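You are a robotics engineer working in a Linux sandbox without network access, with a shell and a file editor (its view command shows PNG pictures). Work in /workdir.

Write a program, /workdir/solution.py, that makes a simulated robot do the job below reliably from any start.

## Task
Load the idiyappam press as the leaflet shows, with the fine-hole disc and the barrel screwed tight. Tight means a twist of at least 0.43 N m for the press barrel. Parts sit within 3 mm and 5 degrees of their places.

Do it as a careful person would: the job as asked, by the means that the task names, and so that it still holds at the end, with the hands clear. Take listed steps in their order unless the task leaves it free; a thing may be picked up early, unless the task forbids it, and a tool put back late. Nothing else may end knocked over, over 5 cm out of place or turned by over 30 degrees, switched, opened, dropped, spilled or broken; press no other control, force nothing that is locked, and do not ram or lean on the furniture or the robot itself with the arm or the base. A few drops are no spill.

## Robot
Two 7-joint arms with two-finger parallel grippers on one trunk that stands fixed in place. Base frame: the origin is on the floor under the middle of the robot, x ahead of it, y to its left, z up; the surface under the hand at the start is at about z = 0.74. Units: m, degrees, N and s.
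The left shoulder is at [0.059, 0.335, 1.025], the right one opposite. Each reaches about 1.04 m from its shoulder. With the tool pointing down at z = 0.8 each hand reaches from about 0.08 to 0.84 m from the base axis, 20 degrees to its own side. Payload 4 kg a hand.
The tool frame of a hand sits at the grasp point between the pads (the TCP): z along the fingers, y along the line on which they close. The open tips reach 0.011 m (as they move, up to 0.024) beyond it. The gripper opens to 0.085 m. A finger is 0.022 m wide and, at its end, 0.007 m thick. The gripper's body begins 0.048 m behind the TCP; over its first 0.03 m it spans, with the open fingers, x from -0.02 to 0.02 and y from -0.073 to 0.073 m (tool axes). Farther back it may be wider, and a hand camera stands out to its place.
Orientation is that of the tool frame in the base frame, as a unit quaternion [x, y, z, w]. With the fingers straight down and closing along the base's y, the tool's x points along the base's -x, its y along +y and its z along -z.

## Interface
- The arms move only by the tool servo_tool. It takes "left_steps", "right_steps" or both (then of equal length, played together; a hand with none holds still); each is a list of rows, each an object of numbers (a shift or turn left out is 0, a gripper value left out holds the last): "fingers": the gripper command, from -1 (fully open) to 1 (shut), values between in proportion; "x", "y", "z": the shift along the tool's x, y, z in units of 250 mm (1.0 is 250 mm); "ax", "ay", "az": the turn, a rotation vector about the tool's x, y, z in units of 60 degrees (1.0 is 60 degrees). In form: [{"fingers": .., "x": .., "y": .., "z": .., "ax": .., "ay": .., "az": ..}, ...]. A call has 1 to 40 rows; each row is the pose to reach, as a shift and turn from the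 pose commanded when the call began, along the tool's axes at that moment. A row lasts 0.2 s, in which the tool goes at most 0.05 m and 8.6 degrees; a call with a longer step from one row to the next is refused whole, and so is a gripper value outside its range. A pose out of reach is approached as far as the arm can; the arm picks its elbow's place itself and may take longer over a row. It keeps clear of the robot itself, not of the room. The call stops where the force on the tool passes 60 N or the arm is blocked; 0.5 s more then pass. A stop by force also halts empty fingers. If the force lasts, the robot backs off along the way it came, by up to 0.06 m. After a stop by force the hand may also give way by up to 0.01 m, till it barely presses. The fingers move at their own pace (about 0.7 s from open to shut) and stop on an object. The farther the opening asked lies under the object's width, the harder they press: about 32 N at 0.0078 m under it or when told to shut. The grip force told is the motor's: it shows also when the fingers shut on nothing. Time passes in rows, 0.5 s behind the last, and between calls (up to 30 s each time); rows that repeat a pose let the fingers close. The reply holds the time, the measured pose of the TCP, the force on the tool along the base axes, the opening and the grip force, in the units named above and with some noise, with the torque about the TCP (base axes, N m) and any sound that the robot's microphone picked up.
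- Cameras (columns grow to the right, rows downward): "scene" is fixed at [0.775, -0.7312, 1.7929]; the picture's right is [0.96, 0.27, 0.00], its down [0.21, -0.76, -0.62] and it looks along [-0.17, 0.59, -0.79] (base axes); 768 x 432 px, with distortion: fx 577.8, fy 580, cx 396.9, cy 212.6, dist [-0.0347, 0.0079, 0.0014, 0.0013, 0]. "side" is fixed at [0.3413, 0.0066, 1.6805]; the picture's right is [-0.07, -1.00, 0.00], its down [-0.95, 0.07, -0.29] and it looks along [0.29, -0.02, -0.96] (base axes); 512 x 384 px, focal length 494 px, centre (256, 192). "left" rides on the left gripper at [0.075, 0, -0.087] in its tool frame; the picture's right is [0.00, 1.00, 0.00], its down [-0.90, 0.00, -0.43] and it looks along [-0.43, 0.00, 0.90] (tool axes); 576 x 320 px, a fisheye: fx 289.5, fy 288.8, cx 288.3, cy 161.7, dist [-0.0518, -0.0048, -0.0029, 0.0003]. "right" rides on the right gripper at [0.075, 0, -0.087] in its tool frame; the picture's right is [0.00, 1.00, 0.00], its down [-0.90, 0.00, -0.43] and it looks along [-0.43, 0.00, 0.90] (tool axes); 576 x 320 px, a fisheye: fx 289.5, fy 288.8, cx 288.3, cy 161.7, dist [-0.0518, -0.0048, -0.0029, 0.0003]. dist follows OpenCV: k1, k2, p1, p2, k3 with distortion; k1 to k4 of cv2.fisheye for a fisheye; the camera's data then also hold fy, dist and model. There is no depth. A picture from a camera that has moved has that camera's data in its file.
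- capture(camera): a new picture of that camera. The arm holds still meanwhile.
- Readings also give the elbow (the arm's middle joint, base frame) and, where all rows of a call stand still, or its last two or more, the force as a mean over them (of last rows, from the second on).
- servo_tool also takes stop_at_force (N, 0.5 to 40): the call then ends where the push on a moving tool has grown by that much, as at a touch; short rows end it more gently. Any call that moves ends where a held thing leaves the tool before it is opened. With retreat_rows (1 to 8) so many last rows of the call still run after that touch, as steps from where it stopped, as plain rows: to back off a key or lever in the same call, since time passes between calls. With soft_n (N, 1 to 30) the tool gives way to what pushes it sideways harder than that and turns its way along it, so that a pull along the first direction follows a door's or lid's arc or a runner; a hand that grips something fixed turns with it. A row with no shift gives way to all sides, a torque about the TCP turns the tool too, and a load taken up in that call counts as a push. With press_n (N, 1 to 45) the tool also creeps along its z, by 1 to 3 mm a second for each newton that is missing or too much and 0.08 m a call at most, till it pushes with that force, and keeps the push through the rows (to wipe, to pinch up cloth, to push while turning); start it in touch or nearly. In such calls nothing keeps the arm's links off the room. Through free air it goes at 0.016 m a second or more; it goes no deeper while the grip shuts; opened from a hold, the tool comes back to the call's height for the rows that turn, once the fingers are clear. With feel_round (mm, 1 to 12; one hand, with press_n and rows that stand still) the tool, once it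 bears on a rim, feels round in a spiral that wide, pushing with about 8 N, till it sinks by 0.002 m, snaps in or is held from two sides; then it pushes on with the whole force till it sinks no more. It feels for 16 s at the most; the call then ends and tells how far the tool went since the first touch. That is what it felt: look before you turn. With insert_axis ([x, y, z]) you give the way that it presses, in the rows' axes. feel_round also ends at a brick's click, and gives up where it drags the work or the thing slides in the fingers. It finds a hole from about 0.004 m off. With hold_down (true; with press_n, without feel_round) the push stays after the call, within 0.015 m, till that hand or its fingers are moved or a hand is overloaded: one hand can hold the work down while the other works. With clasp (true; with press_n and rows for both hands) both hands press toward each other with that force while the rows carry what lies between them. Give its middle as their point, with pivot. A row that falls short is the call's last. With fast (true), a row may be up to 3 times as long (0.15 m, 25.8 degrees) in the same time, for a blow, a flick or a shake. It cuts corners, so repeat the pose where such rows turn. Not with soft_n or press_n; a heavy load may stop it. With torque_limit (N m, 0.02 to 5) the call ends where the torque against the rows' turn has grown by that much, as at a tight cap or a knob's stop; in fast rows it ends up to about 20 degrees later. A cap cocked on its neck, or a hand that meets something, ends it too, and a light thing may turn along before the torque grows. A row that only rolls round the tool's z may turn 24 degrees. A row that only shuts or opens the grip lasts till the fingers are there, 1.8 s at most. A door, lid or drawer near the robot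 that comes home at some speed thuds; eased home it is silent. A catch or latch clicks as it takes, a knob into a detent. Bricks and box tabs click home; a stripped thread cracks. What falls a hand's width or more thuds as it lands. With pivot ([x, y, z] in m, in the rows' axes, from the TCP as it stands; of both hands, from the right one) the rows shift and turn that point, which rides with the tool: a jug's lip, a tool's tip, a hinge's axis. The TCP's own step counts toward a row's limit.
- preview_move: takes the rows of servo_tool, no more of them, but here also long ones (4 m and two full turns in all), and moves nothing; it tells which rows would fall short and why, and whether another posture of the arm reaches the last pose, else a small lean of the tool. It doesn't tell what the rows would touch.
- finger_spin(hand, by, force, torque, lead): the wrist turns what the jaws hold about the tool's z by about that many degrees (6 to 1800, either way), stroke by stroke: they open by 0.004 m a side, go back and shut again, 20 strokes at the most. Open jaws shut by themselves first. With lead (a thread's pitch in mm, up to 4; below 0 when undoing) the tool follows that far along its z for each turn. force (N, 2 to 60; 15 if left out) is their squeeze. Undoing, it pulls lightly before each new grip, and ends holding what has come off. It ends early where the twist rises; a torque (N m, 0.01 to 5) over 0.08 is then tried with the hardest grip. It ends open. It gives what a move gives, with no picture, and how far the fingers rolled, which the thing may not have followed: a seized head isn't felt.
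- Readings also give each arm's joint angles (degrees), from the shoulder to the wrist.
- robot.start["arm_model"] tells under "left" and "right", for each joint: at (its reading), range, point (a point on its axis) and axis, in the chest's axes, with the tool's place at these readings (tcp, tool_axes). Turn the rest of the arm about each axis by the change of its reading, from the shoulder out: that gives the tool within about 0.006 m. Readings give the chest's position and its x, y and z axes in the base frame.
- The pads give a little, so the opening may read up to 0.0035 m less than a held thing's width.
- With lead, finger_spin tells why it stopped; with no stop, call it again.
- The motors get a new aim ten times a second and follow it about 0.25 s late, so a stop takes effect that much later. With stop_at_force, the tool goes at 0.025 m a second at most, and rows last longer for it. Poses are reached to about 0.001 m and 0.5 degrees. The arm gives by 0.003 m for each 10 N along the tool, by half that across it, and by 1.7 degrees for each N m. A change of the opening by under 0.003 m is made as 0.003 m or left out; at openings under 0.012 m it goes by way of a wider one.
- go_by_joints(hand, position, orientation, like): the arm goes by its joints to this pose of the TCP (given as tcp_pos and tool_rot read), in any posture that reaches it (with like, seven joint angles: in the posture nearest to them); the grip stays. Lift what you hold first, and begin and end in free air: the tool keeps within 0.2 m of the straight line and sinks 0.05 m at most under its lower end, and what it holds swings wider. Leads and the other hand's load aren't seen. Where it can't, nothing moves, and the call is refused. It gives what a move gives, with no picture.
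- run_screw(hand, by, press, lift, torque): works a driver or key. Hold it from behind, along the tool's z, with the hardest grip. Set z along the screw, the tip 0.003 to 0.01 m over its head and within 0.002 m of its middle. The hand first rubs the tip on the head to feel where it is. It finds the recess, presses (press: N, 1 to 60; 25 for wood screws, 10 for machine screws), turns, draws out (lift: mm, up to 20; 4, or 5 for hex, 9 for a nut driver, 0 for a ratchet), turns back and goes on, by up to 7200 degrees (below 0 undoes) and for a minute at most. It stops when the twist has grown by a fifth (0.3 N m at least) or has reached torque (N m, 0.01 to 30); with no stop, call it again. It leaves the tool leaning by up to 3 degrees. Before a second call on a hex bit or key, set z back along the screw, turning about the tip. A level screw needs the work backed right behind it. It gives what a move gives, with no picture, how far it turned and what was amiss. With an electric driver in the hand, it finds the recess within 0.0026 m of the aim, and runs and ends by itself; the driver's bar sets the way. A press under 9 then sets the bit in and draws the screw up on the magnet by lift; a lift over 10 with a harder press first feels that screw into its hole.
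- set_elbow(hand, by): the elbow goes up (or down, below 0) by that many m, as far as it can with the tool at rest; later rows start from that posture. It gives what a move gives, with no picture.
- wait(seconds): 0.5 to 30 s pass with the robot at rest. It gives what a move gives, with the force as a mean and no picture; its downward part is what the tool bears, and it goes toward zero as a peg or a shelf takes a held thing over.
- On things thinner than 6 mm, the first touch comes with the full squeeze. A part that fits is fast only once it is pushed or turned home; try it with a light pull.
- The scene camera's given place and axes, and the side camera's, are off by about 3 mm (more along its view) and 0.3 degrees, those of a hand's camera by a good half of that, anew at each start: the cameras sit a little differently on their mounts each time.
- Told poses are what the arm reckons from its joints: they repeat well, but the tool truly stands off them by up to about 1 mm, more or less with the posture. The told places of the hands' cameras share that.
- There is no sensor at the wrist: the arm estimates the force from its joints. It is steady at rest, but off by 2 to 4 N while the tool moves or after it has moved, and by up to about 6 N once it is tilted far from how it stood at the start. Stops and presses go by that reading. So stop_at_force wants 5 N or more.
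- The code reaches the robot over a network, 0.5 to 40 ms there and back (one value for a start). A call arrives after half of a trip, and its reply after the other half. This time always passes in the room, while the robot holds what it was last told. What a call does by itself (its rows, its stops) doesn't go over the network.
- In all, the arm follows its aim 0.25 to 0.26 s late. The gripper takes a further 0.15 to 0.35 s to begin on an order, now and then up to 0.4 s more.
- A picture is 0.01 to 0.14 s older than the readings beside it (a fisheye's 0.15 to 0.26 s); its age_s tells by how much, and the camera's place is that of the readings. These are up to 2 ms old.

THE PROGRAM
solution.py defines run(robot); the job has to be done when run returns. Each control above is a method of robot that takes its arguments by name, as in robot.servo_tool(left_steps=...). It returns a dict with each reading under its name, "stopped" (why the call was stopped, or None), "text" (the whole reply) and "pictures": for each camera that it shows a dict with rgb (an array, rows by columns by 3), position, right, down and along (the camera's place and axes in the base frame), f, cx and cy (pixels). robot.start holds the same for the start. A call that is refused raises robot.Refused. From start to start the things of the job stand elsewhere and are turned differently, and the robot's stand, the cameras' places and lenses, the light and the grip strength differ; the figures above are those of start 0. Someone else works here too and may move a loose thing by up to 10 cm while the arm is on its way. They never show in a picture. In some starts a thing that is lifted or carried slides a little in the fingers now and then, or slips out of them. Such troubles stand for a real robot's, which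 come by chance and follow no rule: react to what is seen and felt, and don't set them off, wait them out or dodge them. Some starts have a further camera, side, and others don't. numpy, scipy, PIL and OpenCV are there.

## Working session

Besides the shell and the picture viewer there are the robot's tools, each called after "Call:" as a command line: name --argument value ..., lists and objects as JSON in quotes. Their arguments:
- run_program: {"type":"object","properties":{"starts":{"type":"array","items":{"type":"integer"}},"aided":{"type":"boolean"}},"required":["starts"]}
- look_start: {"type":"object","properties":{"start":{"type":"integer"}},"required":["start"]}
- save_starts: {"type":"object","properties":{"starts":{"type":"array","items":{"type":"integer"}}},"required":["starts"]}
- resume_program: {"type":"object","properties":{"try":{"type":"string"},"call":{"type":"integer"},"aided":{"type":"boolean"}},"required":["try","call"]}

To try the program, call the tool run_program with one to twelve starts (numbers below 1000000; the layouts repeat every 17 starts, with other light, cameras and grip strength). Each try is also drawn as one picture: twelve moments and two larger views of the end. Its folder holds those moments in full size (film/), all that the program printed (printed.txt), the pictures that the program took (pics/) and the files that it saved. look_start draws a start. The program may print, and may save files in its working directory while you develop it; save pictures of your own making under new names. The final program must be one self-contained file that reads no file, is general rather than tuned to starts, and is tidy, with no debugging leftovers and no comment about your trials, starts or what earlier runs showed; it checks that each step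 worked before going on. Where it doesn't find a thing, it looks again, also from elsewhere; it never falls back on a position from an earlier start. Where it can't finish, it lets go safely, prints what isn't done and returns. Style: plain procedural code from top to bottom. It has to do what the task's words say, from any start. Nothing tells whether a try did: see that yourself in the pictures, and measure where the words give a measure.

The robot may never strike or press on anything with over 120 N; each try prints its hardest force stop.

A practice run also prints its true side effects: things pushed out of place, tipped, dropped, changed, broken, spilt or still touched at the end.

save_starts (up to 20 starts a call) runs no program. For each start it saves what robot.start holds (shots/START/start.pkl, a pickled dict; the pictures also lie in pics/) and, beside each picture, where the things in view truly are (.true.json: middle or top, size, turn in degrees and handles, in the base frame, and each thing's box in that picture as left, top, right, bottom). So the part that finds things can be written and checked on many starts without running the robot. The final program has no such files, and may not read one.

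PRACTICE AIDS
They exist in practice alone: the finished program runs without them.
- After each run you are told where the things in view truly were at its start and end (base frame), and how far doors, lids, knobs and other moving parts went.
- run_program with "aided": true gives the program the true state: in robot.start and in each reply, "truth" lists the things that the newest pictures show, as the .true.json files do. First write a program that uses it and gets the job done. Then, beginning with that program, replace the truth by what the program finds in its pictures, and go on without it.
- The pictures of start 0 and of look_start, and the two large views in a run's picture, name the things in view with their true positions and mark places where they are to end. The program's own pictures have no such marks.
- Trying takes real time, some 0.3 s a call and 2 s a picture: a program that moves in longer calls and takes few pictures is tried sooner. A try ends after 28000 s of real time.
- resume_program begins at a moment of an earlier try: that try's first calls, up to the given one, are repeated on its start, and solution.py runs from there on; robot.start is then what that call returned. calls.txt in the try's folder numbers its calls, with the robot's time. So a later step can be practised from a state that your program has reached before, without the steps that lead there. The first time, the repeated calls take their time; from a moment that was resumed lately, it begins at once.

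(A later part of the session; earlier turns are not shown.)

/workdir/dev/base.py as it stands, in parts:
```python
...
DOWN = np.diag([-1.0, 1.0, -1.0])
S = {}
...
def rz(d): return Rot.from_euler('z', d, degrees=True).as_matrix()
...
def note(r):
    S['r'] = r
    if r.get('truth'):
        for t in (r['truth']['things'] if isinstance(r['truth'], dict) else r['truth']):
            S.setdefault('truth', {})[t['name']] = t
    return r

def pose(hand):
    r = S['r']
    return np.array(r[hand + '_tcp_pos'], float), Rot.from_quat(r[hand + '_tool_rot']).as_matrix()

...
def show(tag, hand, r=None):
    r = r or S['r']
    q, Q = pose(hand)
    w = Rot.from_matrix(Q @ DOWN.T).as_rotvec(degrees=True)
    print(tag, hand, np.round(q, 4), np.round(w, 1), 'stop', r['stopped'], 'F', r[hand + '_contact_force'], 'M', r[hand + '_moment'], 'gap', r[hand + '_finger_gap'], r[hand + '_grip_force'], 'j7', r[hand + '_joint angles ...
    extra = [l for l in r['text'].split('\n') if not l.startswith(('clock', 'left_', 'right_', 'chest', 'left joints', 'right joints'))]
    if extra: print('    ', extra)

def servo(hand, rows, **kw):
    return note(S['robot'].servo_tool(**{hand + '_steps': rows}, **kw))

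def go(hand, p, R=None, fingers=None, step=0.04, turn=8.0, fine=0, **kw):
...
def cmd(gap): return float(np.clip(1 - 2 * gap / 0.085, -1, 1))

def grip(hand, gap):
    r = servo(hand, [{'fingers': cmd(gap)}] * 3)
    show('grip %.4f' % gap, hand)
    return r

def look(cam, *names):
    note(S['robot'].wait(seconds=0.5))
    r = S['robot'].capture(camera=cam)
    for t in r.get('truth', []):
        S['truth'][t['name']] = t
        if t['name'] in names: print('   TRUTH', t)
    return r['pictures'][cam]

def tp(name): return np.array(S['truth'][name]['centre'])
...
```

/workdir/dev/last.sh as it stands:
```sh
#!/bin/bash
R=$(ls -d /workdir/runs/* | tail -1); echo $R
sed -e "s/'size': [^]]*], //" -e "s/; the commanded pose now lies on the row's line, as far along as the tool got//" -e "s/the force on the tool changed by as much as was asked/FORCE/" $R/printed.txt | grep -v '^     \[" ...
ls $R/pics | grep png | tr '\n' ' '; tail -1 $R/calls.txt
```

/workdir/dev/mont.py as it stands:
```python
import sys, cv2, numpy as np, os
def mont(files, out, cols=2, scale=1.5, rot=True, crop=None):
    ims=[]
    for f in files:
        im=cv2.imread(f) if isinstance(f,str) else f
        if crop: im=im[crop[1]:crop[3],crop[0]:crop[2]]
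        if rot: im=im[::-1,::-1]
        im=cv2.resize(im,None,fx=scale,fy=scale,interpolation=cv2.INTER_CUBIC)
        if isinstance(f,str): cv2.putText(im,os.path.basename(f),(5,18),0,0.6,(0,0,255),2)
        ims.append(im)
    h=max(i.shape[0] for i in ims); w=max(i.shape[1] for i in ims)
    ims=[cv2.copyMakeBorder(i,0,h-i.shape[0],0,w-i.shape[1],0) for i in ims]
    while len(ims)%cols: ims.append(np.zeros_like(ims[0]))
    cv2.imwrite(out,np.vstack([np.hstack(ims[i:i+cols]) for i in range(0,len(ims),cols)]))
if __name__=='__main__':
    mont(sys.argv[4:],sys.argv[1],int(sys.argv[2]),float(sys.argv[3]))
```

```bash
cd /workdir && dev/last.sh | tail -22; R=$(ls -d runs/* | tail -1); python3 - <<EOF
import sys,glob; sys.path.insert(0,'dev')
from mont import *
f=sorted(glob.glob('$R/pics/*.png'))[-5:]
ims=[cv2.imread(x) for x in f]
ims[-1]=ims[-1][::-1,::-1].copy()
ims=[cv2.resize(i,(900,500),interpolation=cv2.INTER_CUBIC) for i in ims]
mont(ims[1:],'v/a.png',2,1,rot=False)
EOF
```

```text
go   [0.5024 0.024  0.8714] left [0.5029 0.0239 0.8708] [  0.1   0.1 123.9] stop None F [1.6, 1.3, -0.2] M [-0.1, 0.17, -0.09] gap 0.07 0.0 j7 53.8 t 234.9
go   [0.5024 0.024  0.83  ] left [0.5019 0.0243 0.8304] [  0.   -0.3 123.8] stop None F [2.9, -0.1, -1.4] M [-0.06, 0.44, 0.0] gap 0.07 0.1 j7 55.3 t 236.0
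grip 0.0000 left [0.502  0.0242 0.8304] [  0.   -0.3 123.8] stop None F [2.1, -0.1, -1.3] M [-0.02, 0.26, -0.06] gap 0.05 31.1 j7 55.3 t 237.7
turn left [0.502  0.0236 0.8277] [ 0.1 -0.2 67.8] stop None F [-1.6, 2.1, 11.9] M [0.01, 0.39, 0.01] gap 0.05 31.8 j7 102.1 t 241.3
     [('ring', [0.502, 0.025, 0.751], 50.0), ('barrel', [0.502, 0.025, 0.794], -110.0)]
grip 0.0700 left [0.5019 0.0236 0.8277] [ 0.1 -0.2 67.8] stop None F [1.3, 1.1, 0.2] M [-0.09, 0.33, -0.02] gap 0.0704 0.0 j7 102.0 t 243.5
go   [0.5024 0.024  0.9014] left [0.5029 0.0244 0.8957] [ 0.1 -0.2 67.8] stop None F [1.6, -1.9, -0.3] M [0.26, 0.17, -0.12] gap 0.0704 0.0 j7 99.3 t 244.6
go   [0.5024 0.024  0.9014] left [0.5027 0.0243 0.9004] [  -0.2   -0.  -179.9] stop None F [-0.1, -1.2, 0.2] M [0.29, -0.11, -0.01] gap 0.0704 0.0 j7 0.3 t 248.3
go   [0.45 0.25 0.95] left [0.4497 0.2498 0.9504] [-0.1  0.  90.2] stop None F [0.6, 0.4, -1.4] M [-0.1, -0.03, -0.03] gap 0.0704 0.0 j7 100.5 t 251.5
[[ 0.21  0.87  0.45]
 [ 0.37 -0.5   0.78]
 [ 0.91  0.   -0.42]]
go   [ 0.42 -0.2   0.95] right [ 0.4196 -0.1995  0.9503] [  0.    0.  -60.1] stop None F [1.2, -2.6, 0.6] M [0.22, 0.12, -0.05] gap 0.0852 0.1 j7 76.6 t 253.8
go   [ 0.42 -0.2   0.95] right [ 0.4207 -0.2006  0.95  ] [  -0.     0.3 -119.8] stop None F [-0.4, 0.2, -0.4] M [-0.18, -0.03, -0.03] gap 0.0852 0.1 j7 26.1 t 256.1
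go   [ 0.4635 -0.0417  0.8248] right [ 0.4634 -0.042   0.8242] [  66.7   38.2 -104.9] stop None F [-2.8, 0.5, 0.4] M [-0.13, 0.02, -0.48] gap 0.0852 0.2 j7 58.7 t 258.8
[-25.7, 73.2, -48.9, 138.0, 21.7, -46.9, 58.7] [0.418, -0.5109, 1.151]
go   [ 0.4771 -0.0182  0.761 ] right [ 0.4766 -0.0177  0.7605] [  66.9   38.6 -104.8] stop None F [-1.8, 0.9, 0.2] M [-0.07, 0.16, -0.21] gap 0.0852 0.0 j7 60.5 t 263.4
go   [0.4997 0.0211 0.761 ] right [0.4997 0.0219 0.7618] [  66.6   38.8 -104.5] stop None F [-3.2, 0.6, 0.7] M [-0.05, 0.1, -0.56] gap 0.0852 0.1 j7 58.3 t 267.0
[-15.6, 82.1, -46.7, 124.9, 22.5, -46.7, 58.3] [0.459, -0.449, 1.087]
go   [0.395  0.0188 1.0142] left [0.3944 0.0191 1.0138] [ 0.  -0.2 -0.1] stop None F [0.9, 0.5, -0.8] M [0.02, 0.21, -0.02] gap 0.0704 0.0 j7 146.9 t 272.3
go   [0.395  0.0188 0.9142] left [0.3938 0.0187 0.9147] [ -7.9 -29.2 -29.2] stop None F [2.6, -1.9, -0.6] M [0.18, 0.14, 0.08] gap 0.0704 0.1 j7 152.7 t 274.2
226_side.png 235_side.png 245_right.png 248_right.png 251_right.png 253_scene.png 257_left.png 218 275.3 s capture
```

View /workdir/v/a.png

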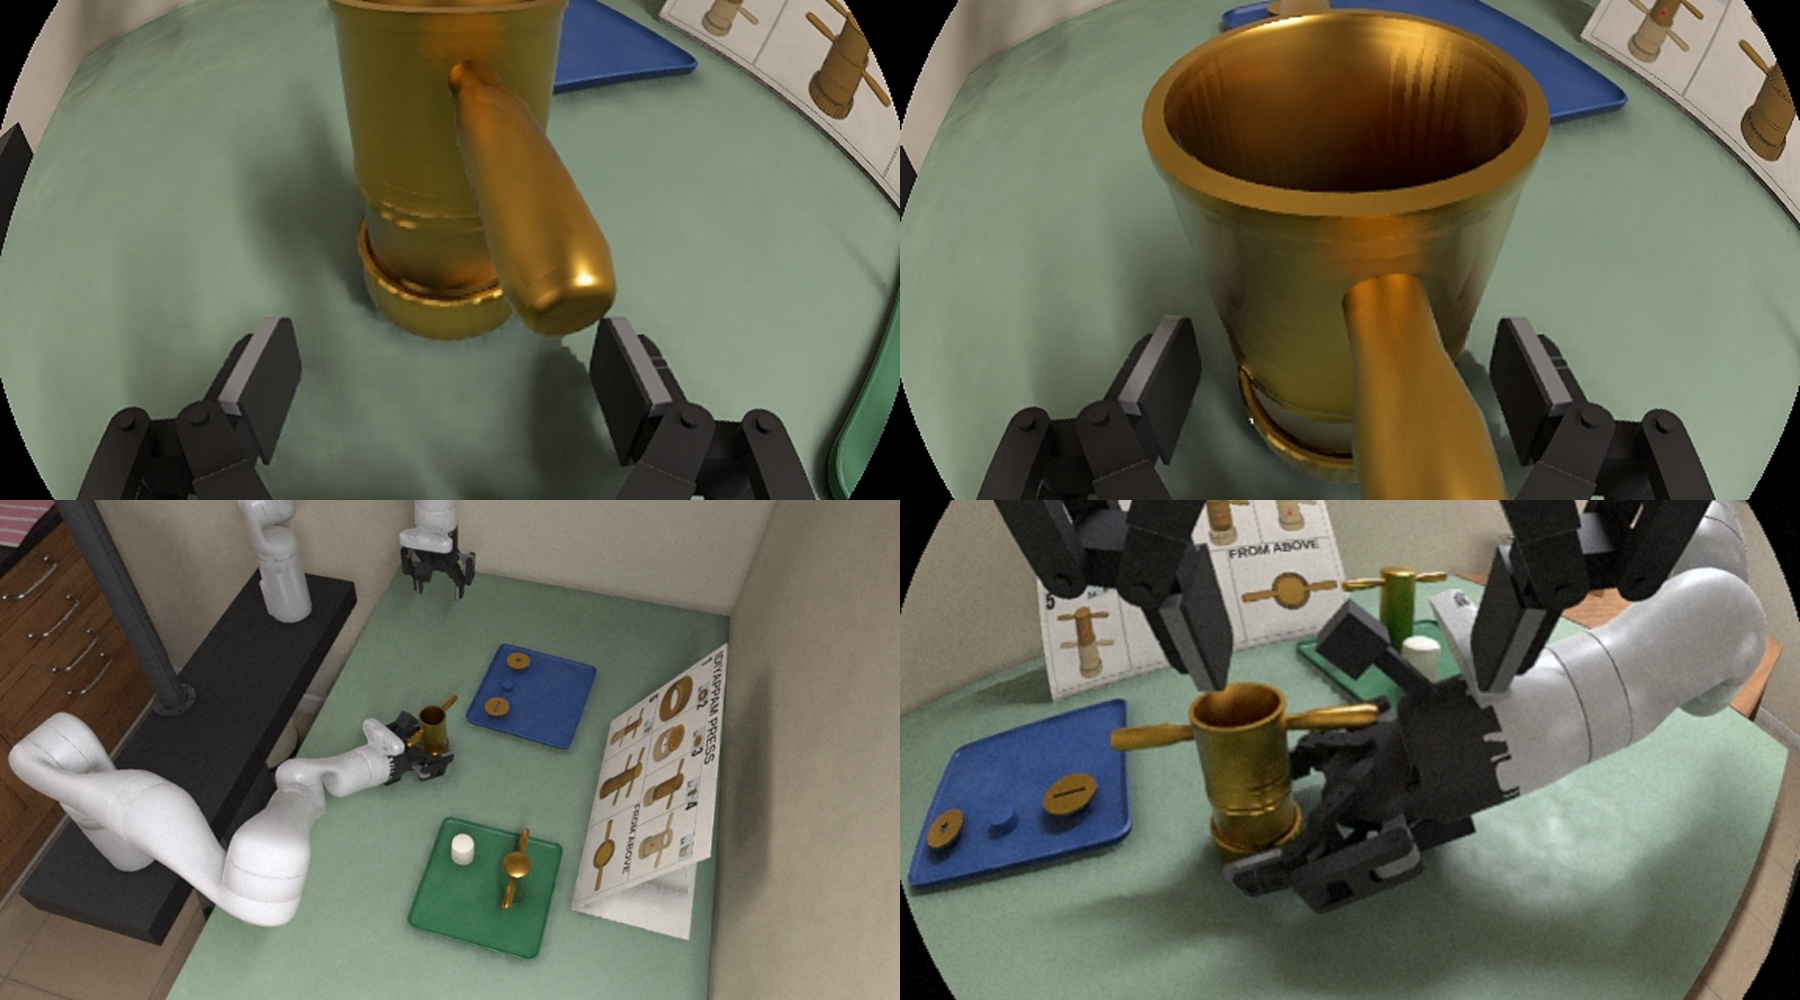

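```bash
cd /workdir && cat dev/base.py > solution.py && cat >> solution.py <<'EOF'

def brief():
    r = S['robot'].capture(camera='side')
    r2 = S['robot'].capture(camera='right')
    for t in r['truth'] + r2['truth']: S['truth'][t['name']] = t
    print('    ', [(t['name'][6:], t['centre'], t['yaw']) for t in S['truth'].values() if t['name'] in ('press ring', 'press barrel')], S['r']['right_moment'], S['r']['right_contact_force'], S['r']['right_finger_gap'])

def run(robot):
    S['robot'] = robot
    note(robot.start)
    h, g = 'left', 'right'
    go(h, [0.42, 0.15, 1.02], rz(0) @ DOWN)
    grip(g, 0.0)
    brief()
    c = tp('press ring')
    go(h, [0.45, 0.15, 0.98], rz(120) @ DOWN)
    go(h, [0.48, 0.08, 0.98], rz(250) @ DOWN)
    go(h, [c[0], c[1], 0.93], rz(250) @ DOWN, fingers=cmd(0.065))
    look(h)
    go(h, [c[0], c[1], 0.83], rz(250) @ DOWN, stop_at_force=10)
    grip(h, 0.0)
    brief()
    r = robot.preview_move(left_steps=[{'az': (k + 1) * 8 / 60} for k in range(25)])
    print(r['text'])
    r = robot.preview_move(left_steps=[{'az': -(k + 1) * 8 / 60} for k in range(8)])
    print(r['text'])
    for i in range(14):
        servo(h, [{'az': (k + 1) * 2 / 60} for k in range(2)])
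        show('turn', h)
        brief()
EOF
```

```text
(no output)
```

Call:
resume_program --try "runs/007_start0" --call 218 --aided true

```text
start 0: the program ran to its end; ended at 310 s after 57 calls; force stops 0; side effects: press ring is still touched; press barrel is still touched; picture: runs/008_start0/film.png
truly, at the start (base frame, m): press ring middle [0.661, 0.002, 0.751], turned -84.0 degrees; fine-hole disc middle [0.603, 0.219, 0.757], turned -95.0 degrees; dough roll middle [0.621, -0.192, 0.77], turned -91.0 degrees; press plunger middle [0.72, -0.233, 0.795], turned -91.0 degrees; press barrel middle [0.707, 0.21, 0.791], turned -95.0 degrees; star disc middle [0.609, 0.289, 0.757], turned -95.0 degrees; slot disc middle [0.597, 0.149, 0.757], turned -95.0 degrees; blue tray middle [0.657, 0.214, 0.748], turned -95.0 degrees; green tray middle [0.675, -0.232, 0.745], turned -91.0 degrees
truly, at the end (base frame, m): press ring middle [0.502, 0.025, 0.751], turned 49.0 degrees; fine-hole disc middle [0.502, 0.024, 0.745], turned 36.0 degrees; dough roll middle [0.621, -0.192, 0.77], turned -91.0 degrees; press plunger middle [0.72, -0.233, 0.795], turned -91.0 degrees; press barrel middle [0.502, 0.025, 0.794], turned -135.0 degrees; slot disc middle [0.597, 0.149, 0.757], turned -95.0 degrees; blue tray middle [0.657, 0.214, 0.748], turned -95.0 degrees; star disc middle [0.609, 0.289, 0.757], turned -95.0 degrees; green tray middle [0.675, -0.232, 0.745], turned -91.0 degrees; leaflet middle [0.918, -0.028, 0.873], turned -91.0 degrees
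 -129.0)] [-0.15, 0.15, -0.68] [-4.0, 1.8, 0.4] 0.0576
turn left [0.5027 0.0252 0.8304] [  -0.1   -0.  -133.3] stop None F [2.6, -0.6, 0.2] M [0.06, 0.1, 0.29] gap 0.05 32.6 j7 -41.5 t 302.2
     [('ring', [0.502, 0.025, 0.751], 49.0), ('barrel', [0.502, 0.025, 0.794], -132.0)] [0.02, 0.15, -0.73] [-4.0, 1.7, 1.3] 0.0576
turn left [0.5024 0.0249 0.8304] [  -0.1   -0.  -137.5] stop None F [-0.6, -1.3, -0.2] M [0.32, -0.12, 0.15] gap 0.0496 30.7 j7 -37.7 t 303.2
     [('ring', [0.502, 0.025, 0.751], 49.0), ('barrel', [0.502, 0.025, 0.794], -132.0)] [-0.25, 0.14, -0.71] [-3.7, 1.7, 0.1] 0.0576
turn left [0.5027 0.0251 0.8304] [  -0.2   -0.  -142.1] stop None F [1.0, -1.4, -0.7] M [0.28, 0.21, 0.0] gap 0.0492 29.7 j7 -33.7 t 304.2
     [('ring', [0.502, 0.025, 0.751], 49.0), ('barrel', [0.502, 0.025, 0.794], -132.0)] [-0.11, 0.08, -0.63] [-3.6, 1.6, 0.1] 0.0576
turn left [0.5029 0.0251 0.8304] [  -0.2   -0.  -145. ] stop None F [1.2, -1.3, -1.9] M [0.07, 0.11, 0.44] gap 0.0492 29.2 j7 -31.2 t 305.2
     [('ring', [0.502, 0.025, 0.751], 49.0), ('barrel', [0.502, 0.025, 0.794], -133.0)] [0.01, 0.05, -1.07] [-4.1, 2.0, 1.2] 0.0576
turn left [0.503  0.025  0.8304] [  -0.    -0.  -148.7] stop None F [0.5, -1.4, 0.8] M [0.16, -0.09, 0.53] gap 0.0492 29.7 j7 -27.3 t 306.2
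     [('ring', [0.502, 0.025, 0.751], 48.0), ('barrel', [0.502, 0.025, 0.794], -135.0)] [-0.1, 0.12, -1.18] [-5.1, 2.1, 1.2] 0.0576
turn left [0.5021 0.0247 0.8305] [  -0.    -0.2 -153.2] stop None F [1.6, -1.9, 1.0] M [0.09, 0.16, 0.48] gap 0.0496 31.2 j7 -23.3 t 307.2
     [('ring', [0.502, 0.025, 0.751], 49.0), ('barrel', [0.502, 0.025, 0.794], -136.0)] [-0.03, 0.18, -1.14] [-4.5, 2.3, 0.8] 0.0576
turn left [0.502  0.0246 0.8305] [  -0.    -0.2 -157.2] stop None F [1.4, -0.5, -1.2] M [0.01, 0.28, 0.41] gap 0.05 31.3 j7 -19.9 t 308.2
     [('ring', [0.502, 0.025, 0.751], 49.0), ('barrel', [0.502, 0.025, 0.794], -135.0)] [-0.09, 0.24, -1.04] [-4.0, 2.1, 0.6] 0.0576
turn left [0.5026 0.0247 0.8304] [  -0.    -0.  -161.5] stop None F [1.2, -1.6, -0.9] M [0.27, -0.06, 0.17] gap 0.05 31.7 j7 -16.1 t 309.2
     [('ring', [0.502, 0.025, 0.751], 49.0), ('barrel', [0.502, 0.025, 0.794], -135.0)] [-0.03, 0.16, -0.89] [-3.7, 1.9, 0.6] 0.0576
turn left [0.502  0.0247 0.8305] [  -0.2   -0.  -166. ] stop None F [-0.3, 0.3, -0.3] M [-0.05, 0.0, 0.09] gap 0.0492 30.3 j7 -12.2 t 310.2
     [('ring', [0.502, 0.025, 0.751], 49.0), ('barrel', [0.502, 0.025, 0.794], -135.0)] [0.15, 0.07, -0.7] [-3.1, 0.4, 0.8] 0.0576
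```

```bash
cd /workdir && dev/last.sh 400
```

```text
/workdir/runs/008_start0
go   [0.42 0.15 1.02] left [0.4204 0.1498 1.0202] [-0.1  0.  -0.1] stop None F [0.0, -2.2, -2.0] M [0.43, -0.09, -0.05] gap 0.0704 0.0 j7 160.2 t 277.2
grip 0.0000 right [0.5003 0.0212 0.7619] [  66.6   38.8 -104.5] stop None F [-2.9, 0.9, 0.7] M [-0.16, 0.02, -0.51] gap 0.0576 31.2 j7 58.3 t 279.5
     [('ring', [0.502, 0.025, 0.751], 50.0), ('barrel', [0.502, 0.025, 0.794], -110.0)] [-0.16, 0.02, -0.51] [-2.9, 0.9, 0.7] 0.0576
go   [0.45 0.15 0.98] left [0.4503 0.1504 0.9795] [  0.3   0.1 119.9] stop None F [-0.1, 1.8, 0.7] M [-0.3, 0.0, 0.07] gap 0.0704 0.1 j7 55.2 t 283.5
go   [0.48 0.08 0.98] left [0.4798 0.0798 0.9806] [   0.4   -0.  -109.7] stop None F [-0.1, -1.0, -1.4] M [0.07, -0.12, -0.03] gap 0.0704 0.1 j7 -63.3 t 287.6
go   [0.502 0.025 0.93 ] left [0.5017 0.0248 0.9295] [  -0.1   -0.  -110.2] stop None F [-0.9, 0.5, 0.1] M [0.04, -0.1, 0.01] gap 0.0656 0.0 j7 -67.9 t 288.7
go   [0.502 0.025 0.83 ] left [0.5021 0.0253 0.8303] [  -0.1   -0.  -110.2] stop None F [0.8, -0.1, 0.7] M [0.09, -0.02, 0.12] gap 0.0656 0.0 j7 -62.7 t 294.5
grip 0.0000 left [0.5023 0.0251 0.8306] [  -0.1   -0.1 -109.8] stop None F [-0.9, 0.1, 1.5] M [0.17, -0.24, 0.22] gap 0.05 31.8 j7 -63.1 t 296.1
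     [('ring', [0.502, 0.025, 0.751], 50.0), ('barrel', [0.502, 0.025, 0.794], -110.0)] [-0.23, 0.08, -0.62] [-3.3, 1.4, 0.2] 0.0576
every row is in reach
every row is in reach
turn left [0.5023 0.0251 0.8306] [  -0.1   -0.1 -113.7] stop None F [0.4, -0.8, -0.9] M [0.14, 0.15, 0.09] gap 0.05 31.7 j7 -59.6 t 297.1
     [('ring', [0.502, 0.025, 0.751], 50.0), ('barrel', [0.502, 0.025, 0.794], -114.0)] [-0.24, 0.02, -0.62] [-3.4, 1.7, 0.2] 0.0576
turn left [0.5023 0.025  0.8305] [  -0.1   -0.1 -117.7] stop None F [-0.4, 0.6, 1.0] M [-0.13, -0.26, 0.15] gap 0.05 32.1 j7 -56.0 t 298.1
     [('ring', [0.502, 0.025, 0.751], 50.0), ('barrel', [0.502, 0.025, 0.794], -118.0)] [-0.08, 0.3, -0.52] [-3.7, 1.5, 0.2] 0.0576
turn left [0.5024 0.025  0.8305] [  -0.3   -0.1 -121.8] stop None F [1.1, 0.5, 1.1] M [-0.19, 0.12, 0.05] gap 0.05 31.7 j7 -51.7 t 299.2
     [('ring', [0.502, 0.025, 0.751], 50.0), ('barrel', [0.502, 0.025, 0.794], -122.0)] [-0.18, 0.16, -0.5] [-3.8, 1.5, 0.2] 0.0576
turn left [0.5024 0.025  0.8305] [  -0.1   -0.1 -125.6] stop None F [1.3, 0.6, -0.1] M [-0.19, 0.06, 0.15] gap 0.05 32.0 j7 -48.4 t 300.2
     [('ring', [0.502, 0.025, 0.751], 49.0), ('barrel', [0.502, 0.025, 0.794], -125.0)] [-0.01, 0.19, -0.6] [-3.6, 1.6, 0.1] 0.0576
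turn left [0.5025 0.025  0.8305] [  -0.1   -0.  -129.6] stop None F [0.8, -0.5, 1.7] M [0.1, 0.12, 0.16] gap 0.05 32.3 j7 -44.8 t 301.2
     [('ring', [0.502, 0.025, 0.751], 49.0), ('barrel', [0.502, 0.025, 0.794], -129.0)] [-0.15, 0.15, -0.68] [-4.0, 1.8, 0.4] 0.0576
turn left [0.5027 0.0252 0.8304] [  -0.1   -0.  -133.3] stop None F [2.6, -0.6, 0.2] M [0.06, 0.1, 0.29] gap 0.05 32.6 j7 -41.5 t 302.2
     [('ring', [0.502, 0.025, 0.751], 49.0), ('barrel', [0.502, 0.025, 0.794], -132.0)] [0.02, 0.15, -0.73] [-4.0, 1.7, 1.3] 0.0576
turn left [0.5024 0.0249 0.8304] [  -0.1   -0.  -137.5] stop None F [-0.6, -1.3, -0.2] M [0.32, -0.12, 0.15] gap 0.0496 30.7 j7 -37.7 t 303.2
     [('ring', [0.502, 0.025, 0.751], 49.0), ('barrel', [0.502, 0.025, 0.794], -132.0)] [-0.25, 0.14, -0.71] [-3.7, 1.7, 0.1] 0.0576
turn left [0.5027 0.0251 0.8304] [  -0.2   -0.  -142.1] stop None F [1.0, -1.4, -0.7] M [0.28, 0.21, 0.0] gap 0.0492 29.7 j7 -33.7 t 304.2
     [('ring', [0.502, 0.025, 0.751], 49.0), ('barrel', [0.502, 0.025, 0.794], -132.0)] [-0.11, 0.08, -0.63] [-3.6, 1.6, 0.1] 0.0576
turn left [0.5029 0.0251 0.8304] [  -0.2   -0.  -145. ] stop None F [1.2, -1.3, -1.9] M [0.07, 0.11, 0.44] gap 0.0492 29.2 j7 -31.2 t 305.2
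     [('ring', [0.502, 0.025, 0.751], 49.0), ('barrel', [0.502, 0.025, 0.794], -133.0)] [0.01, 0.05, -1.07] [-4.1, 2.0, 1.2] 0.0576
turn left [0.503  0.025  0.8304] [  -0.    -0.  -148.7] stop None F [0.5, -1.4, 0.8] M [0.16, -0.09, 0.53] gap 0.0492 29.7 j7 -27.3 t 306.2
     [('ring', [0.502, 0.025, 0.751], 48.0), ('barrel', [0.502, 0.025, 0.794], -135.0)] [-0.1, 0.12, -1.18] [-5.1, 2.1, 1.2] 0.0576
turn left [0.5021 0.0247 0.8305] [  -0.    -0.2 -153.2] stop None F [1.6, -1.9, 1.0] M [0.09, 0.16, 0.48] gap 0.0496 31.2 j7 -23.3 t 307.2
     [('ring', [0.502, 0.025, 0.751], 49.0), ('barrel', [0.502, 0.025, 0.794], -136.0)] [-0.03, 0.18, -1.14] [-4.5, 2.3, 0.8] 0.0576
turn left [0.502  0.0246 0.8305] [  -0.    -0.2 -157.2] stop None F [1.4, -0.5, -1.2] M [0.01, 0.28, 0.41] gap 0.05 31.3 j7 -19.9 t 308.2
     [('ring', [0.502, 0.025, 0.751], 49.0), ('barrel', [0.502, 0.025, 0.794], -135.0)] [-0.09, 0.24, -1.04] [-4.0, 2.1, 0.6] 0.0576
turn left [0.5026 0.0247 0.8304] [  -0.    -0.  -161.5] stop None F [1.2, -1.6, -0.9] M [0.27, -0.06, 0.17] gap 0.05 31.7 j7 -16.1 t 309.2
     [('ring', [0.502, 0.025, 0.751], 49.0), ('barrel', [0.502, 0.025, 0.794], -135.0)] [-0.03, 0.16, -0.89] [-3.7, 1.9, 0.6] 0.0576
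turn left [0.502  0.0247 0.8305] [  -0.2   -0.  -166. ] stop None F [-0.3, 0.3, -0.3] M [-0.05, 0.0, 0.09] gap 0.0492 30.3 j7 -12.2 t 310.2
     [('ring', [0.502, 0.025, 0.751], 49.0), ('barrel', [0.502, 0.025, 0.794], -135.0)] [0.15, 0.07, -0.7] [-3.1, 0.4, 0.8] 0.0576
259_left.png 262_side.png 263_right.png 269_left.png 272_side.png 273_right.png 277_side.png 278_right.png 280_side.png 281_right.png 283_side.png 284_right.png 286_side.png 287_right.png 289_side.png 290_right.png 292_side.png 293_right.png 296_side.png 297_right.png 299_side.png 300_right.png 302_side.png 303_right.png 305_side.png 306_right.png 308_side.png 309_right.png 311_side.png 312_right.png 314_side.png 315_right.png 317_side.png 318_right.png 275 310.3 s capture
```

```bash
cd /workdir && cat dev/base.py > solution.py && cat >> solution.py <<'EOF'

def brief():
    r = S['robot'].capture(camera='right')
    for t in r['truth']: S['truth'][t['name']] = t
    print('    ', [(t['name'][6:], t['centre'], t['yaw']) for t in S['truth'].values() if t['name'] in ('press ring', 'press barrel')], S['r']['right_moment'], S['r']['right_contact_force'], S['r']['right_finger_gap'])

def run(robot):
    S['robot'] = robot
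    note(robot.start)
    h, g = 'left', 'right'
    servo(h, [{'az': (k + 1) * 2 / 60} for k in range(8)])
    show('turn', h)
    for i in range(14):
        servo(h, [{'az': (k + 1) * 1.5 / 60} for k in range(2)])
        show('turn', h)
        brief()
    look('scene')
    look('side')
EOF
```

```text
(no output)
```

Call:
resume_program --try "runs/008_start0" --call 275 --aided true

```text
start 0: the program ran to its end; ended at 328 s after 33 calls; force stops 0; side effects: press ring is still touched; press barrel is still touched; picture: runs/009_start0/film.png
truly, at the start (base frame, m): press ring middle [0.661, 0.002, 0.751], turned -84.0 degrees; fine-hole disc middle [0.603, 0.219, 0.757], turned -95.0 degrees; dough roll middle [0.621, -0.192, 0.77], turned -91.0 degrees; press plunger middle [0.72, -0.233, 0.795], turned -91.0 degrees; press barrel middle [0.707, 0.21, 0.791], turned -95.0 degrees; star disc middle [0.609, 0.289, 0.757], turned -95.0 degrees; slot disc middle [0.597, 0.149, 0.757], turned -95.0 degrees; blue tray middle [0.657, 0.214, 0.748], turned -95.0 degrees; green tray middle [0.675, -0.232, 0.745], turned -91.0 degrees
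truly, at the end (base frame, m): press ring middle [0.494, 0.036, 0.758], turned 22.0 degrees; dough roll middle [0.621, -0.192, 0.77], turned -91.0 degrees; press plunger middle [0.72, -0.233, 0.795], turned -91.0 degrees; press barrel middle [0.502, 0.027, 0.8], turned -164.0 degrees; slot disc middle [0.597, 0.149, 0.757], turned -95.0 degrees; blue tray middle [0.657, 0.214, 0.748], turned -95.0 degrees; star disc middle [0.609, 0.289, 0.757], turned -95.0 degrees; green tray middle [0.675, -0.232, 0.745], turned -91.0 degrees; leaflet middle [0.918, -0.028, 0.873], turned -91.0 degrees
794], -141.0)] [-0.73, -0.94, -2.01] [-9.8, 4.4, 0.5] 0.0588
turn left [0.5045 0.0249 0.8308] [  1.3  -0.3 163.1] stop None F [8.7, -6.3, -0.4] M [0.58, 0.74, 1.48] gap 0.0496 30.0 j7 15.2 t 318.2
     [('ring', [0.501, 0.026, 0.751], 42.0), ('barrel', [0.502, 0.025, 0.794], -143.0)] [-0.88, -1.36, -2.01] [-10.1, 6.4, 1.3] 0.0592
turn left [0.5056 0.0245 0.8312] [  1.5  -0.5 160.5] stop None F [9.3, -5.1, -0.5] M [0.35, 0.99, 1.63] gap 0.0496 29.8 j7 17.2 t 319.2
     [('ring', [0.501, 0.026, 0.752], 40.0), ('barrel', [0.503, 0.025, 0.795], -145.0)] [-0.79, -1.61, -2.05] [-9.7, 7.9, 1.3] 0.06
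turn left [0.5059 0.0241 0.8315] [  1.4  -0.6 157.3] stop None F [9.8, -7.2, -2.4] M [0.66, 0.72, 1.54] gap 0.0492 30.0 j7 19.8 t 320.1
     [('ring', [0.501, 0.027, 0.752], 37.0), ('barrel', [0.503, 0.025, 0.795], -148.0)] [-1.17, -1.81, -2.1] [-11.0, 8.2, 1.7] 0.0604
turn left [0.5067 0.0237 0.8318] [  1.7  -0.9 154.2] stop None F [11.0, -7.0, -2.5] M [0.54, 1.02, 1.69] gap 0.0492 29.3 j7 22.1 t 321.1
     [('ring', [0.501, 0.028, 0.753], 34.0), ('barrel', [0.503, 0.026, 0.796], -151.0)] [-1.21, -2.3, -2.18] [-10.7, 7.8, 3.7] 0.0608
turn left [0.5069 0.0237 0.8322] [  1.9  -1.3 151.5] stop None F [11.9, -9.5, 1.1] M [0.99, 0.91, 1.74] gap 0.0492 29.8 j7 24.3 t 322.1
     [('ring', [0.499, 0.029, 0.754], 32.0), ('barrel', [0.503, 0.026, 0.797], -153.0)] [-1.54, -2.29, -2.38] [-12.4, 8.2, 4.4] 0.0612
turn left [0.5073 0.0234 0.8325] [  1.7  -1.7 148.5] stop None F [11.5, -9.8, 0.5] M [1.26, 0.64, 1.66] gap 0.0492 29.5 j7 26.4 t 323.0
     [('ring', [0.499, 0.031, 0.755], 29.0), ('barrel', [0.503, 0.027, 0.797], -156.0)] [-1.76, -2.21, -2.27] [-12.4, 9.5, 4.2] 0.0616
turn left [0.5072 0.0229 0.8327] [  1.5  -1.8 146.2] stop None F [11.9, -9.5, 0.6] M [1.08, 0.73, 1.96] gap 0.0492 29.8 j7 28.2 t 324.0
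     [('ring', [0.497, 0.032, 0.756], 27.0), ('barrel', [0.502, 0.027, 0.798], -158.0)] [-2.04, -2.27, -2.22] [-11.8, 9.2, 7.8] 0.0616
turn left [0.5082 0.0219 0.8326] [  1.7  -1.8 143. ] stop None F [14.7, -12.0, -2.0] M [1.2, 0.89, 2.06] gap 0.0492 30.2 j7 30.7 t 325.0
     [('ring', [0.495, 0.034, 0.757], 25.0), ('barrel', [0.502, 0.027, 0.799], -160.0)] [-2.18, -2.44, -2.42] [-12.5, 9.8, 9.8] 0.0616
turn left [0.5079 0.0214 0.8328] [  1.9  -1.8 140.2] stop None F [14.9, -12.8, 0.6] M [1.34, 0.95, 2.23] gap 0.0492 29.8 j7 33.1 t 325.9
     [('ring', [0.494, 0.035, 0.758], 22.0), ('barrel', [0.502, 0.027, 0.799], -163.0)] [-2.22, -2.33, -2.66] [-12.4, 10.7, 11.4] 0.0616
```

```bash
cd /workdir && dev/last.sh 400 | head -22
```

```text
/workdir/runs/009_start0
turn left [0.5025 0.0246 0.8302] [  0.    0.  178.6] stop None F [-0.2, -0.1, -2.5] M [-0.13, -0.09, 0.28] gap 0.05 31.9 j7 1.8 t 312.4
turn left [0.5029 0.0245 0.8304] [  0.5  -0.4 176.1] stop None F [3.3, -0.9, -0.1] M [0.21, 0.42, 0.42] gap 0.05 31.3 j7 3.7 t 313.4
     [('ring', [0.502, 0.025, 0.751], 49.0), ('barrel', [0.502, 0.025, 0.794], -136.0)] [-0.24, 0.02, -1.01] [-3.6, 1.5, 0.4] 0.0576
turn left [0.5035 0.025  0.8308] [  0.7  -0.2 172.8] stop None F [2.2, -2.1, -0.1] M [0.32, 0.29, 0.42] gap 0.0496 30.7 j7 6.6 t 314.3
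     [('ring', [0.502, 0.025, 0.751], 49.0), ('barrel', [0.501, 0.025, 0.794], -136.0)] [-0.26, -0.38, -0.91] [-4.7, 1.7, 0.7] 0.0576
turn left [0.5035 0.0248 0.8307] [  0.7  -0.2 170.9] stop None F [4.5, -3.8, 0.8] M [0.53, 0.41, 0.99] gap 0.0496 30.6 j7 8.2 t 315.3
     [('ring', [0.501, 0.024, 0.751], 48.0), ('barrel', [0.501, 0.025, 0.794], -137.0)] [-0.52, -0.33, -1.36] [-5.8, 2.7, 1.0] 0.0576
turn left [0.5035 0.0247 0.8304] [  1.   -0.2 168.4] stop None F [5.6, -6.1, 0.5] M [0.59, 0.46, 1.23] gap 0.0496 30.1 j7 10.1 t 316.3
     [('ring', [0.501, 0.024, 0.751], 46.0), ('barrel', [0.501, 0.025, 0.794], -138.0)] [-0.5, -0.8, -1.67] [-7.8, 3.6, 1.3] 0.058
turn left [0.5039 0.025  0.8303] [  1.3  -0.7 165.7] stop None F [4.9, -4.4, -1.6] M [0.63, 0.48, 1.47] gap 0.0496 30.5 j7 12.3 t 317.2
     [('ring', [0.501, 0.025, 0.751], 44.0), ('barrel', [0.501, 0.025, 0.794], -141.0)] [-0.73, -0.94, -2.01] [-9.8, 4.4, 0.5] 0.0588
turn left [0.5045 0.0249 0.8308] [  1.3  -0.3 163.1] stop None F [8.7, -6.3, -0.4] M [0.58, 0.74, 1.48] gap 0.0496 30.0 j7 15.2 t 318.2
     [('ring', [0.501, 0.026, 0.751], 42.0), ('barrel', [0.502, 0.025, 0.794], -143.0)] [-0.88, -1.36, -2.01] [-10.1, 6.4, 1.3] 0.0592
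turn left [0.5056 0.0245 0.8312] [  1.5  -0.5 160.5] stop None F [9.3, -5.1, -0.5] M [0.35, 0.99, 1.63] gap 0.0496 29.8 j7 17.2 t 319.2
     [('ring', [0.501, 0.026, 0.752], 40.0), ('barrel', [0.503, 0.025, 0.795], -145.0)] [-0.79, -1.61, -2.05] [-9.7, 7.9, 1.3] 0.06
turn left [0.5059 0.0241 0.8315] [  1.4  -0.6 157.3] stop None F [9.8, -7.2, -2.4] M [0.66, 0.72, 1.54] gap 0.0492 30.0 j7 19.8 t 320.1
     [('ring', [0.501, 0.027, 0.752], 37.0), ('barrel', [0.503, 0.025, 0.795], -148.0)] [-1.17, -1.81, -2.1] [-11.0, 8.2, 1.7] 0.0604
turn left [0.5067 0.0237 0.8318] [  1.7  -0.9 154.2] stop None F [11.0, -7.0, -2.5] M [0.54, 1.02, 1.69] gap 0.0492 29.3 j7 22.1 t 321.1
     [('ring', [0.501, 0.028, 0.753], 34.0), ('barrel', [0.503, 0.026, 0.796], -151.0)] [-1.21, -2.3, -2.18] [-10.7, 7.8, 3.7] 0.0608
turn left [0.5069 0.0237 0.8322] [  1.9  -1.3 151.5] stop None F [11.9, -9.5, 1.1] M [0.99, 0.91, 1.74] gap 0.0492 29.8 j7 24.3 t 322.1
     [('ring', [0.499, 0.029, 0.754], 32.0), ('barrel', [0.503, 0.026, 0.797], -153.0)] [-1.54, -2.29, -2.38] [-12.4, 8.2, 4.4] 0.0612
```

```bash
cd /workdir && cat dev/base.py > solution.py && cat >> solution.py <<'EOF'

def run(robot):
    S['robot'] = robot
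    note(robot.start)
    h = 'left'
    P, R = pose(h)
    rng = np.random.default_rng(0)
    def step(p, R2, n, hold, tag, **kw):
        nonlocal P, R
        d = R.T @ (p - P)
        w = Rot.from_matrix(R.T @ R2).as_rotvec(degrees=True)
        rows = [dict(zip(('x', 'y', 'z', 'ax', 'ay', 'az'), map(float, np.r_[d / 0.25, w / 60] * (i + 1) / n))) for i in range(n)]
        servo(h, rows + rows[-1:] * hold, **kw)
        P, R = p.copy(), R2
        q, Q = pose(h)
        note(robot.wait(seconds=0.5))
        q2, Q2 = pose(h)
        print(tag, 'err mm', np.round((q - P) * 1000, 1), np.round((q2 - P) * 1000, 1), np.round(Rot.from_matrix(Q2 @ R.T).as_rotvec(degrees=True), 2), S['r']['left_joint angles'])
    c = np.array([0.46, 0.0, 0.82])
    R1 = rz(85) @ DOWN
    step(c, R1, 14, 0, 'far')
    for i in range(5):
        step(c + rng.normal(0, 0.01, 3), R1, 1, 0, 'r10')
    for i in range(5):
        step(c + rng.normal(0, 0.01, 3), R1, 2, 5, 'r10hold')
    step(c, R1, 2, 0, 'c')
    for i in range(8):
        step(P + [0.0002, 0, 0], R1, 1, 0, '+x.2')
    for i in range(6):
        step(P + [0, 0.0003, 0], R1, 1, 0, '+y.3')
    for i in range(8):
        step(P + [0, 0, -0.001], R1, 1, 0, '-z1')
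    for i in range(4):
        step(P + [0, 0, 0.006], R1, 1, 0, 'up')
        step(P + [0, 0, -0.006], R1, 6, 0, 'slowdown')
    for i in range(3):
        step(P, R1, 1, 0, 'same')
EOF
```

```text
(no output)
```

Call:
run_program --starts '[1]' --aided true

```text
start 1: the program ran to its end; ended at 93 s after 90 calls; force stops 0; side effects: none; picture: runs/010_start1/film.png
truly, at the start (base frame, m): press ring middle [0.598, -0.039, 0.751], turned -112.0 degrees; fine-hole disc middle [0.551, 0.213, 0.757], turned -95.0 degrees; dough roll middle [0.561, -0.189, 0.77], turned -102.0 degrees; press plunger middle [0.65, -0.248, 0.795], turned -102.0 degrees; press barrel middle [0.656, 0.203, 0.791], turned -95.0 degrees; slot disc middle [0.545, 0.143, 0.757], turned -95.0 degrees; star disc middle [0.557, 0.282, 0.757], turned -95.0 degrees; blue tray middle [0.606, 0.208, 0.748], turned -95.0 degrees; green tray middle [0.606, -0.239, 0.745], turned -102.0 degrees; leaflet middle [0.856, -0.051, 0.873], turned -91.0 degrees
truly, at the end (base frame, m): press ring middle [0.598, -0.039, 0.751], turned -112.0 degrees; fine-hole disc middle [0.551, 0.213, 0.757], turned -95.0 degrees; dough roll middle [0.561, -0.189, 0.77], turned -102.0 degrees; press plunger middle [0.65, -0.248, 0.795], turned -102.0 degrees; press barrel middle [0.656, 0.203, 0.791], turned -95.0 degrees; slot disc middle [0.545, 0.143, 0.757], turned -95.0 degrees; blue tray middle [0.606, 0.208, 0.748], turned -95.0 degrees; green tray middle [0.606, -0.239, 0.745], turned -102.0 degrees; star disc middle [0.557, 0.282, 0.757], turned -95.0 degrees; leaflet middle [0.856, -0.051, 0.873], turned -91.0 degrees
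8.9, 88.8, 8.1, 49.0, 49.2]
+y.3 err mm [ 0.6 -0.1  0. ] [ 0.6 -0.1  0. ] [-0.08 -0.08 -0.11] [33.8, 42.7, -8.9, 88.8, 8.1, 49.0, 49.4]
+y.3 err mm [ 0.6 -0.5  0. ] [ 0.6 -0.4  0. ] [-0.08 -0.08 -0.11] [33.8, 42.7, -8.9, 88.8, 8.1, 49.0, 49.4]
+y.3 err mm [ 0.6 -0.8  0. ] [ 0.6 -0.8  0. ] [-0.08 -0.08 -0.11] [33.8, 42.7, -8.9, 88.8, 8.1, 49.0, 49.4]
+y.3 err mm [0.5 0.2 0. ] [0.4 0.2 0.1] [-0.08 -0.08 -0.11] [33.7, 42.7, -9.0, 88.9, 8.1, 49.0, 49.5]
-z1 err mm [ 0.5  0.1 -0.2] [0.6 0.1 0. ] [-0.08 -0.08 -0.11] [33.7, 42.8, -8.9, 89.0, 8.2, 48.8, 49.4]
-z1 err mm [ 0.6  0.  -0.1] [ 0.6 -0.1  0. ] [-0.08 -0.08 -0.11] [33.7, 42.8, -8.9, 89.0, 8.2, 48.7, 49.4]
-z1 err mm [ 0.6  0.1 -0.2] [0.7 0.1 0. ] [-0.08 -0.08 -0.11] [33.7, 42.9, -8.9, 89.0, 8.2, 48.6, 49.4]
-z1 err mm [-0.1  0.  -0.4] [-0.2 -0.3 -0.1] [-0.08 -0.08 -0.11] [33.8, 43.0, -8.9, 89.2, 8.2, 48.4, 49.3]
-z1 err mm [-0.2 -0.2 -0.2] [-0.2 -0.2 -0.1] [-0.08 -0.08 -0.11] [33.8, 43.1, -8.9, 89.2, 8.2, 48.2, 49.3]
-z1 err mm [-0.2 -0.2 -0.2] [-0.1 -0.2  0. ] [-0.08 -0.08 -0.11] [33.8, 43.2, -8.9, 89.2, 8.3, 48.1, 49.3]
-z1 err mm [-0.3  0.  -0.2] [-0.2 -0.1 -0.1] [-0.08 -0.08 -0.11] [33.8, 43.3, -8.9, 89.3, 8.3, 48.0, 49.3]
-z1 err mm [-0.2 -0.3 -0.2] [-0.1 -0.4 -0.1] [-0.08 -0.08 -0.11] [33.8, 43.4, -8.9, 89.3, 8.3, 47.9, 49.3]
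up err mm [ 0.2 -0.2  0.6] [ 0.  -0.3 -0.1] [-0.08 -0.08 -0.11] [33.7, 42.8, -9.0, 89.0, 8.2, 48.7, 49.3]
slowdown err mm [-0.3  0.  -0.6] [-0.1 -0.2 -0.2] [-0.08 -0.08 -0.11] [33.8, 43.4, -8.9, 89.3, 8.4, 47.9, 49.2]
up err mm [ 0.5 -0.3  0.7] [ 0.1 -0.1 -0.1] [-0.08 -0.08 -0.11] [33.7, 42.9, -9.0, 89.0, 8.3, 48.7, 49.3]
slowdown err mm [ 0.   0.  -0.2] [ 0.1 -0.1  0.1] [-0.08 -0.08 -0.11] [33.7, 43.4, -9.0, 89.3, 8.4, 47.9, 49.2]
up err mm [ 0.8 -0.6  0.3] [ 0.6 -0.6  0.1] [-0.08 -0.08 -0.11] [33.7, 42.9, -9.1, 88.9, 8.3, 48.7, 49.3]
slowdown err mm [ 0.2 -0.1 -0.3] [ 0.4 -0.3  0. ] [-0.08 -0.08 -0.11] [33.7, 43.4, -9.0, 89.2, 8.4, 47.9, 49.2]
up err mm [ 0.4 -0.2 -0.1] [ 0.3 -0.1 -0.5] [-0.08 -0.08 -0.11] [33.6, 42.9, -9.1, 89.0, 8.4, 48.7, 49.2]
slowdown err mm [ 0.3 -0.2 -0.2] [ 0.5 -0.4  0.1] [-0.08 -0.08 -0.11] [33.7, 43.4, -9.1, 89.2, 8.5, 47.9, 49.2]
same err mm [ 0.5 -0.4  0.1] [ 0.5 -0.4  0. ] [-0.08 -0.08 -0.11] [33.7, 43.4, -9.1, 89.2, 8.5, 47.9, 49.2]
same err mm [ 0.5 -0.4  0.1] [ 0.5 -0.4  0.1] [-0.08 -0.08 -0.11] [33.7, 43.4, -9.1, 89.2, 8.5, 47.9, 49.2]
same err mm [ 0.5 -0.4  0.1] [ 0.5 -0.4  0.1] [-0.08 -0.08 -0.11] [33.7, 43.4, -9.1, 89.2, 8.5, 47.9, 49.2]
```

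```bash
cd /workdir && dev/last.sh 400 | head -20
```

```text
/workdir/runs/010_start1
far err mm [ 0.1  0.5 -0.5] [-0.1  0.3  0. ] [ 0.07 -0.25 -0.11] [33.9, 42.6, -9.4, 89.1, 8.7, 48.9, 48.6]
r10 err mm [-0.4 -0.2  0.2] [-0.4 -0.2  0.1] [ 0.07 -0.25 -0.11] [33.9, 42.3, -9.5, 88.3, 8.6, 50.1, 48.6]
r10 err mm [-0.6  0.4 -0.2] [-0.4  0.5  0.2] [ 0.07 -0.25 -0.11] [34.3, 42.7, -9.4, 88.0, 8.7, 49.9, 48.3]
r10 err mm [ 0.1 -0.2  0. ] [-0.2 -0.2 -0.1] [ 0.07 -0.25 -0.11] [32.2, 43.7, -9.4, 88.4, 9.0, 48.5, 50.1]
r10 err mm [-0.5 -0.5  0.5] [-0.1 -0.1  0.2] [-0.08 -0.08 -0.11] [35.0, 42.1, -9.7, 90.2, 8.7, 48.4, 47.1]
r10 err mm [0.1 0.1 0.7] [ 0.2 -0.2  0.8] [-0.08 -0.08 -0.11] [35.4, 42.2, -9.5, 93.0, 9.0, 45.4, 46.3]
r10hold err mm [-0.6 -0.2  0.3] [-0.6 -0.2  0.2] [-0.08 -0.08 -0.11] [34.6, 42.7, -9.7, 89.6, 8.9, 48.3, 47.4]
r10hold err mm [-0.   0.2 -0.2] [-0.   0.2 -0.1] [-0.08 -0.08 -0.11] [32.2, 42.5, -9.9, 89.8, 9.1, 48.4, 49.5]
r10hold err mm [ 0.  -0.4  0.4] [ 0.  -0.4  0.3] [-0.08 -0.08 -0.11] [33.2, 44.0, -10.0, 85.4, 8.9, 51.4, 49.1]
r10hold err mm [-0.3 -0.   0.1] [-0.3 -0.   0.1] [-0.08 -0.08 -0.11] [32.9, 44.0, -9.9, 87.9, 9.2, 48.8, 49.1]
r10hold err mm [-0.3  0.2 -0.1] [-0.3  0.2 -0. ] [-0.08 -0.08 -0.11] [35.1, 42.0, -8.9, 89.9, 8.0, 48.7, 48.1]
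c err mm [ 0.1 -0.4 -0.3] [ 0.1 -0.4  0. ] [-0.08 -0.08 -0.11] [34.1, 42.7, -8.9, 88.9, 8.1, 48.9, 49.2]
+x.2 err mm [-0.1 -0.4 -0.1] [-0.1 -0.4 -0.1] [-0.08 -0.08 -0.11] [34.1, 42.7, -8.9, 88.9, 8.1, 48.9, 49.2]
+x.2 err mm [-0.3 -0.4 -0.1] [-0.3 -0.4 -0.1] [-0.08 -0.08 -0.11] [34.1, 42.7, -8.9, 88.9, 8.1, 48.9, 49.2]
+x.2 err mm [-0.5 -0.4 -0.1] [-0.5 -0.4 -0.1] [-0.08 -0.08 -0.11] [34.1, 42.7, -8.9, 88.9, 8.1, 48.9, 49.2]
+x.2 err mm [ 0.3 -0.   0. ] [ 0.2 -0.1  0. ] [-0.08 -0.08 -0.11] [34.0, 42.7, -8.9, 88.8, 8.1, 49.0, 49.2]
+x.2 err mm [ 0.  -0.1  0. ] [ 0.  -0.1  0. ] [-0.08 -0.08 -0.11] [34.0, 42.7, -8.9, 88.8, 8.1, 49.0, 49.2]
+x.2 err mm [-0.2 -0.1  0. ] [-0.2 -0.1  0. ] [-0.08 -0.08 -0.11] [34.0, 42.7, -8.9, 88.8, 8.1, 49.0, 49.2]
+x.2 err mm [-0.4 -0.1  0. ] [-0.4 -0.1  0. ] [-0.08 -0.08 -0.11] [34.0, 42.7, -8.9, 88.8, 8.1, 49.0, 49.2]
```

```bash
cd /workdir && sed -n 60,70p runs/003_start0/calls.txt; cat dev/base.py > solution.py && cat >> solution.py <<'EOF'

def run(robot):
    S['robot'] = robot
    note(robot.start)
    h = 'left'
    look(h, 'fine-hole disc', 'press ring')
    p, R = pose(h)
    t = np.array([0.4992, 0.0259, 0.79]) + R @ np.array([0.0016, 0, 0])
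    go(h, t, R, fine=3)
    go(h, t - [0, 0, 0.01], R, stop_at_force=5, step=0.001)
    look(h, 'fine-hole disc', 'press ring')
    grip(h, 0.056)
    look(h, 'fine-hole disc', 'press ring')
    go(h, t + [0, 0, 0.02], R)
    look(h, 'fine-hole disc', 'press ring')
EOF
```

```text
60 57.0 s servo_tool
61 58.8 s servo_tool
62 59.7 s servo_tool
63 60.6 s servo_tool
64 61.5 s servo_tool
65 62.6 s wait
66 62.6 s capture
67 67.4 s servo_tool
68 68.4 s wait
69 68.4 s capture
70 69.8 s servo_tool
```

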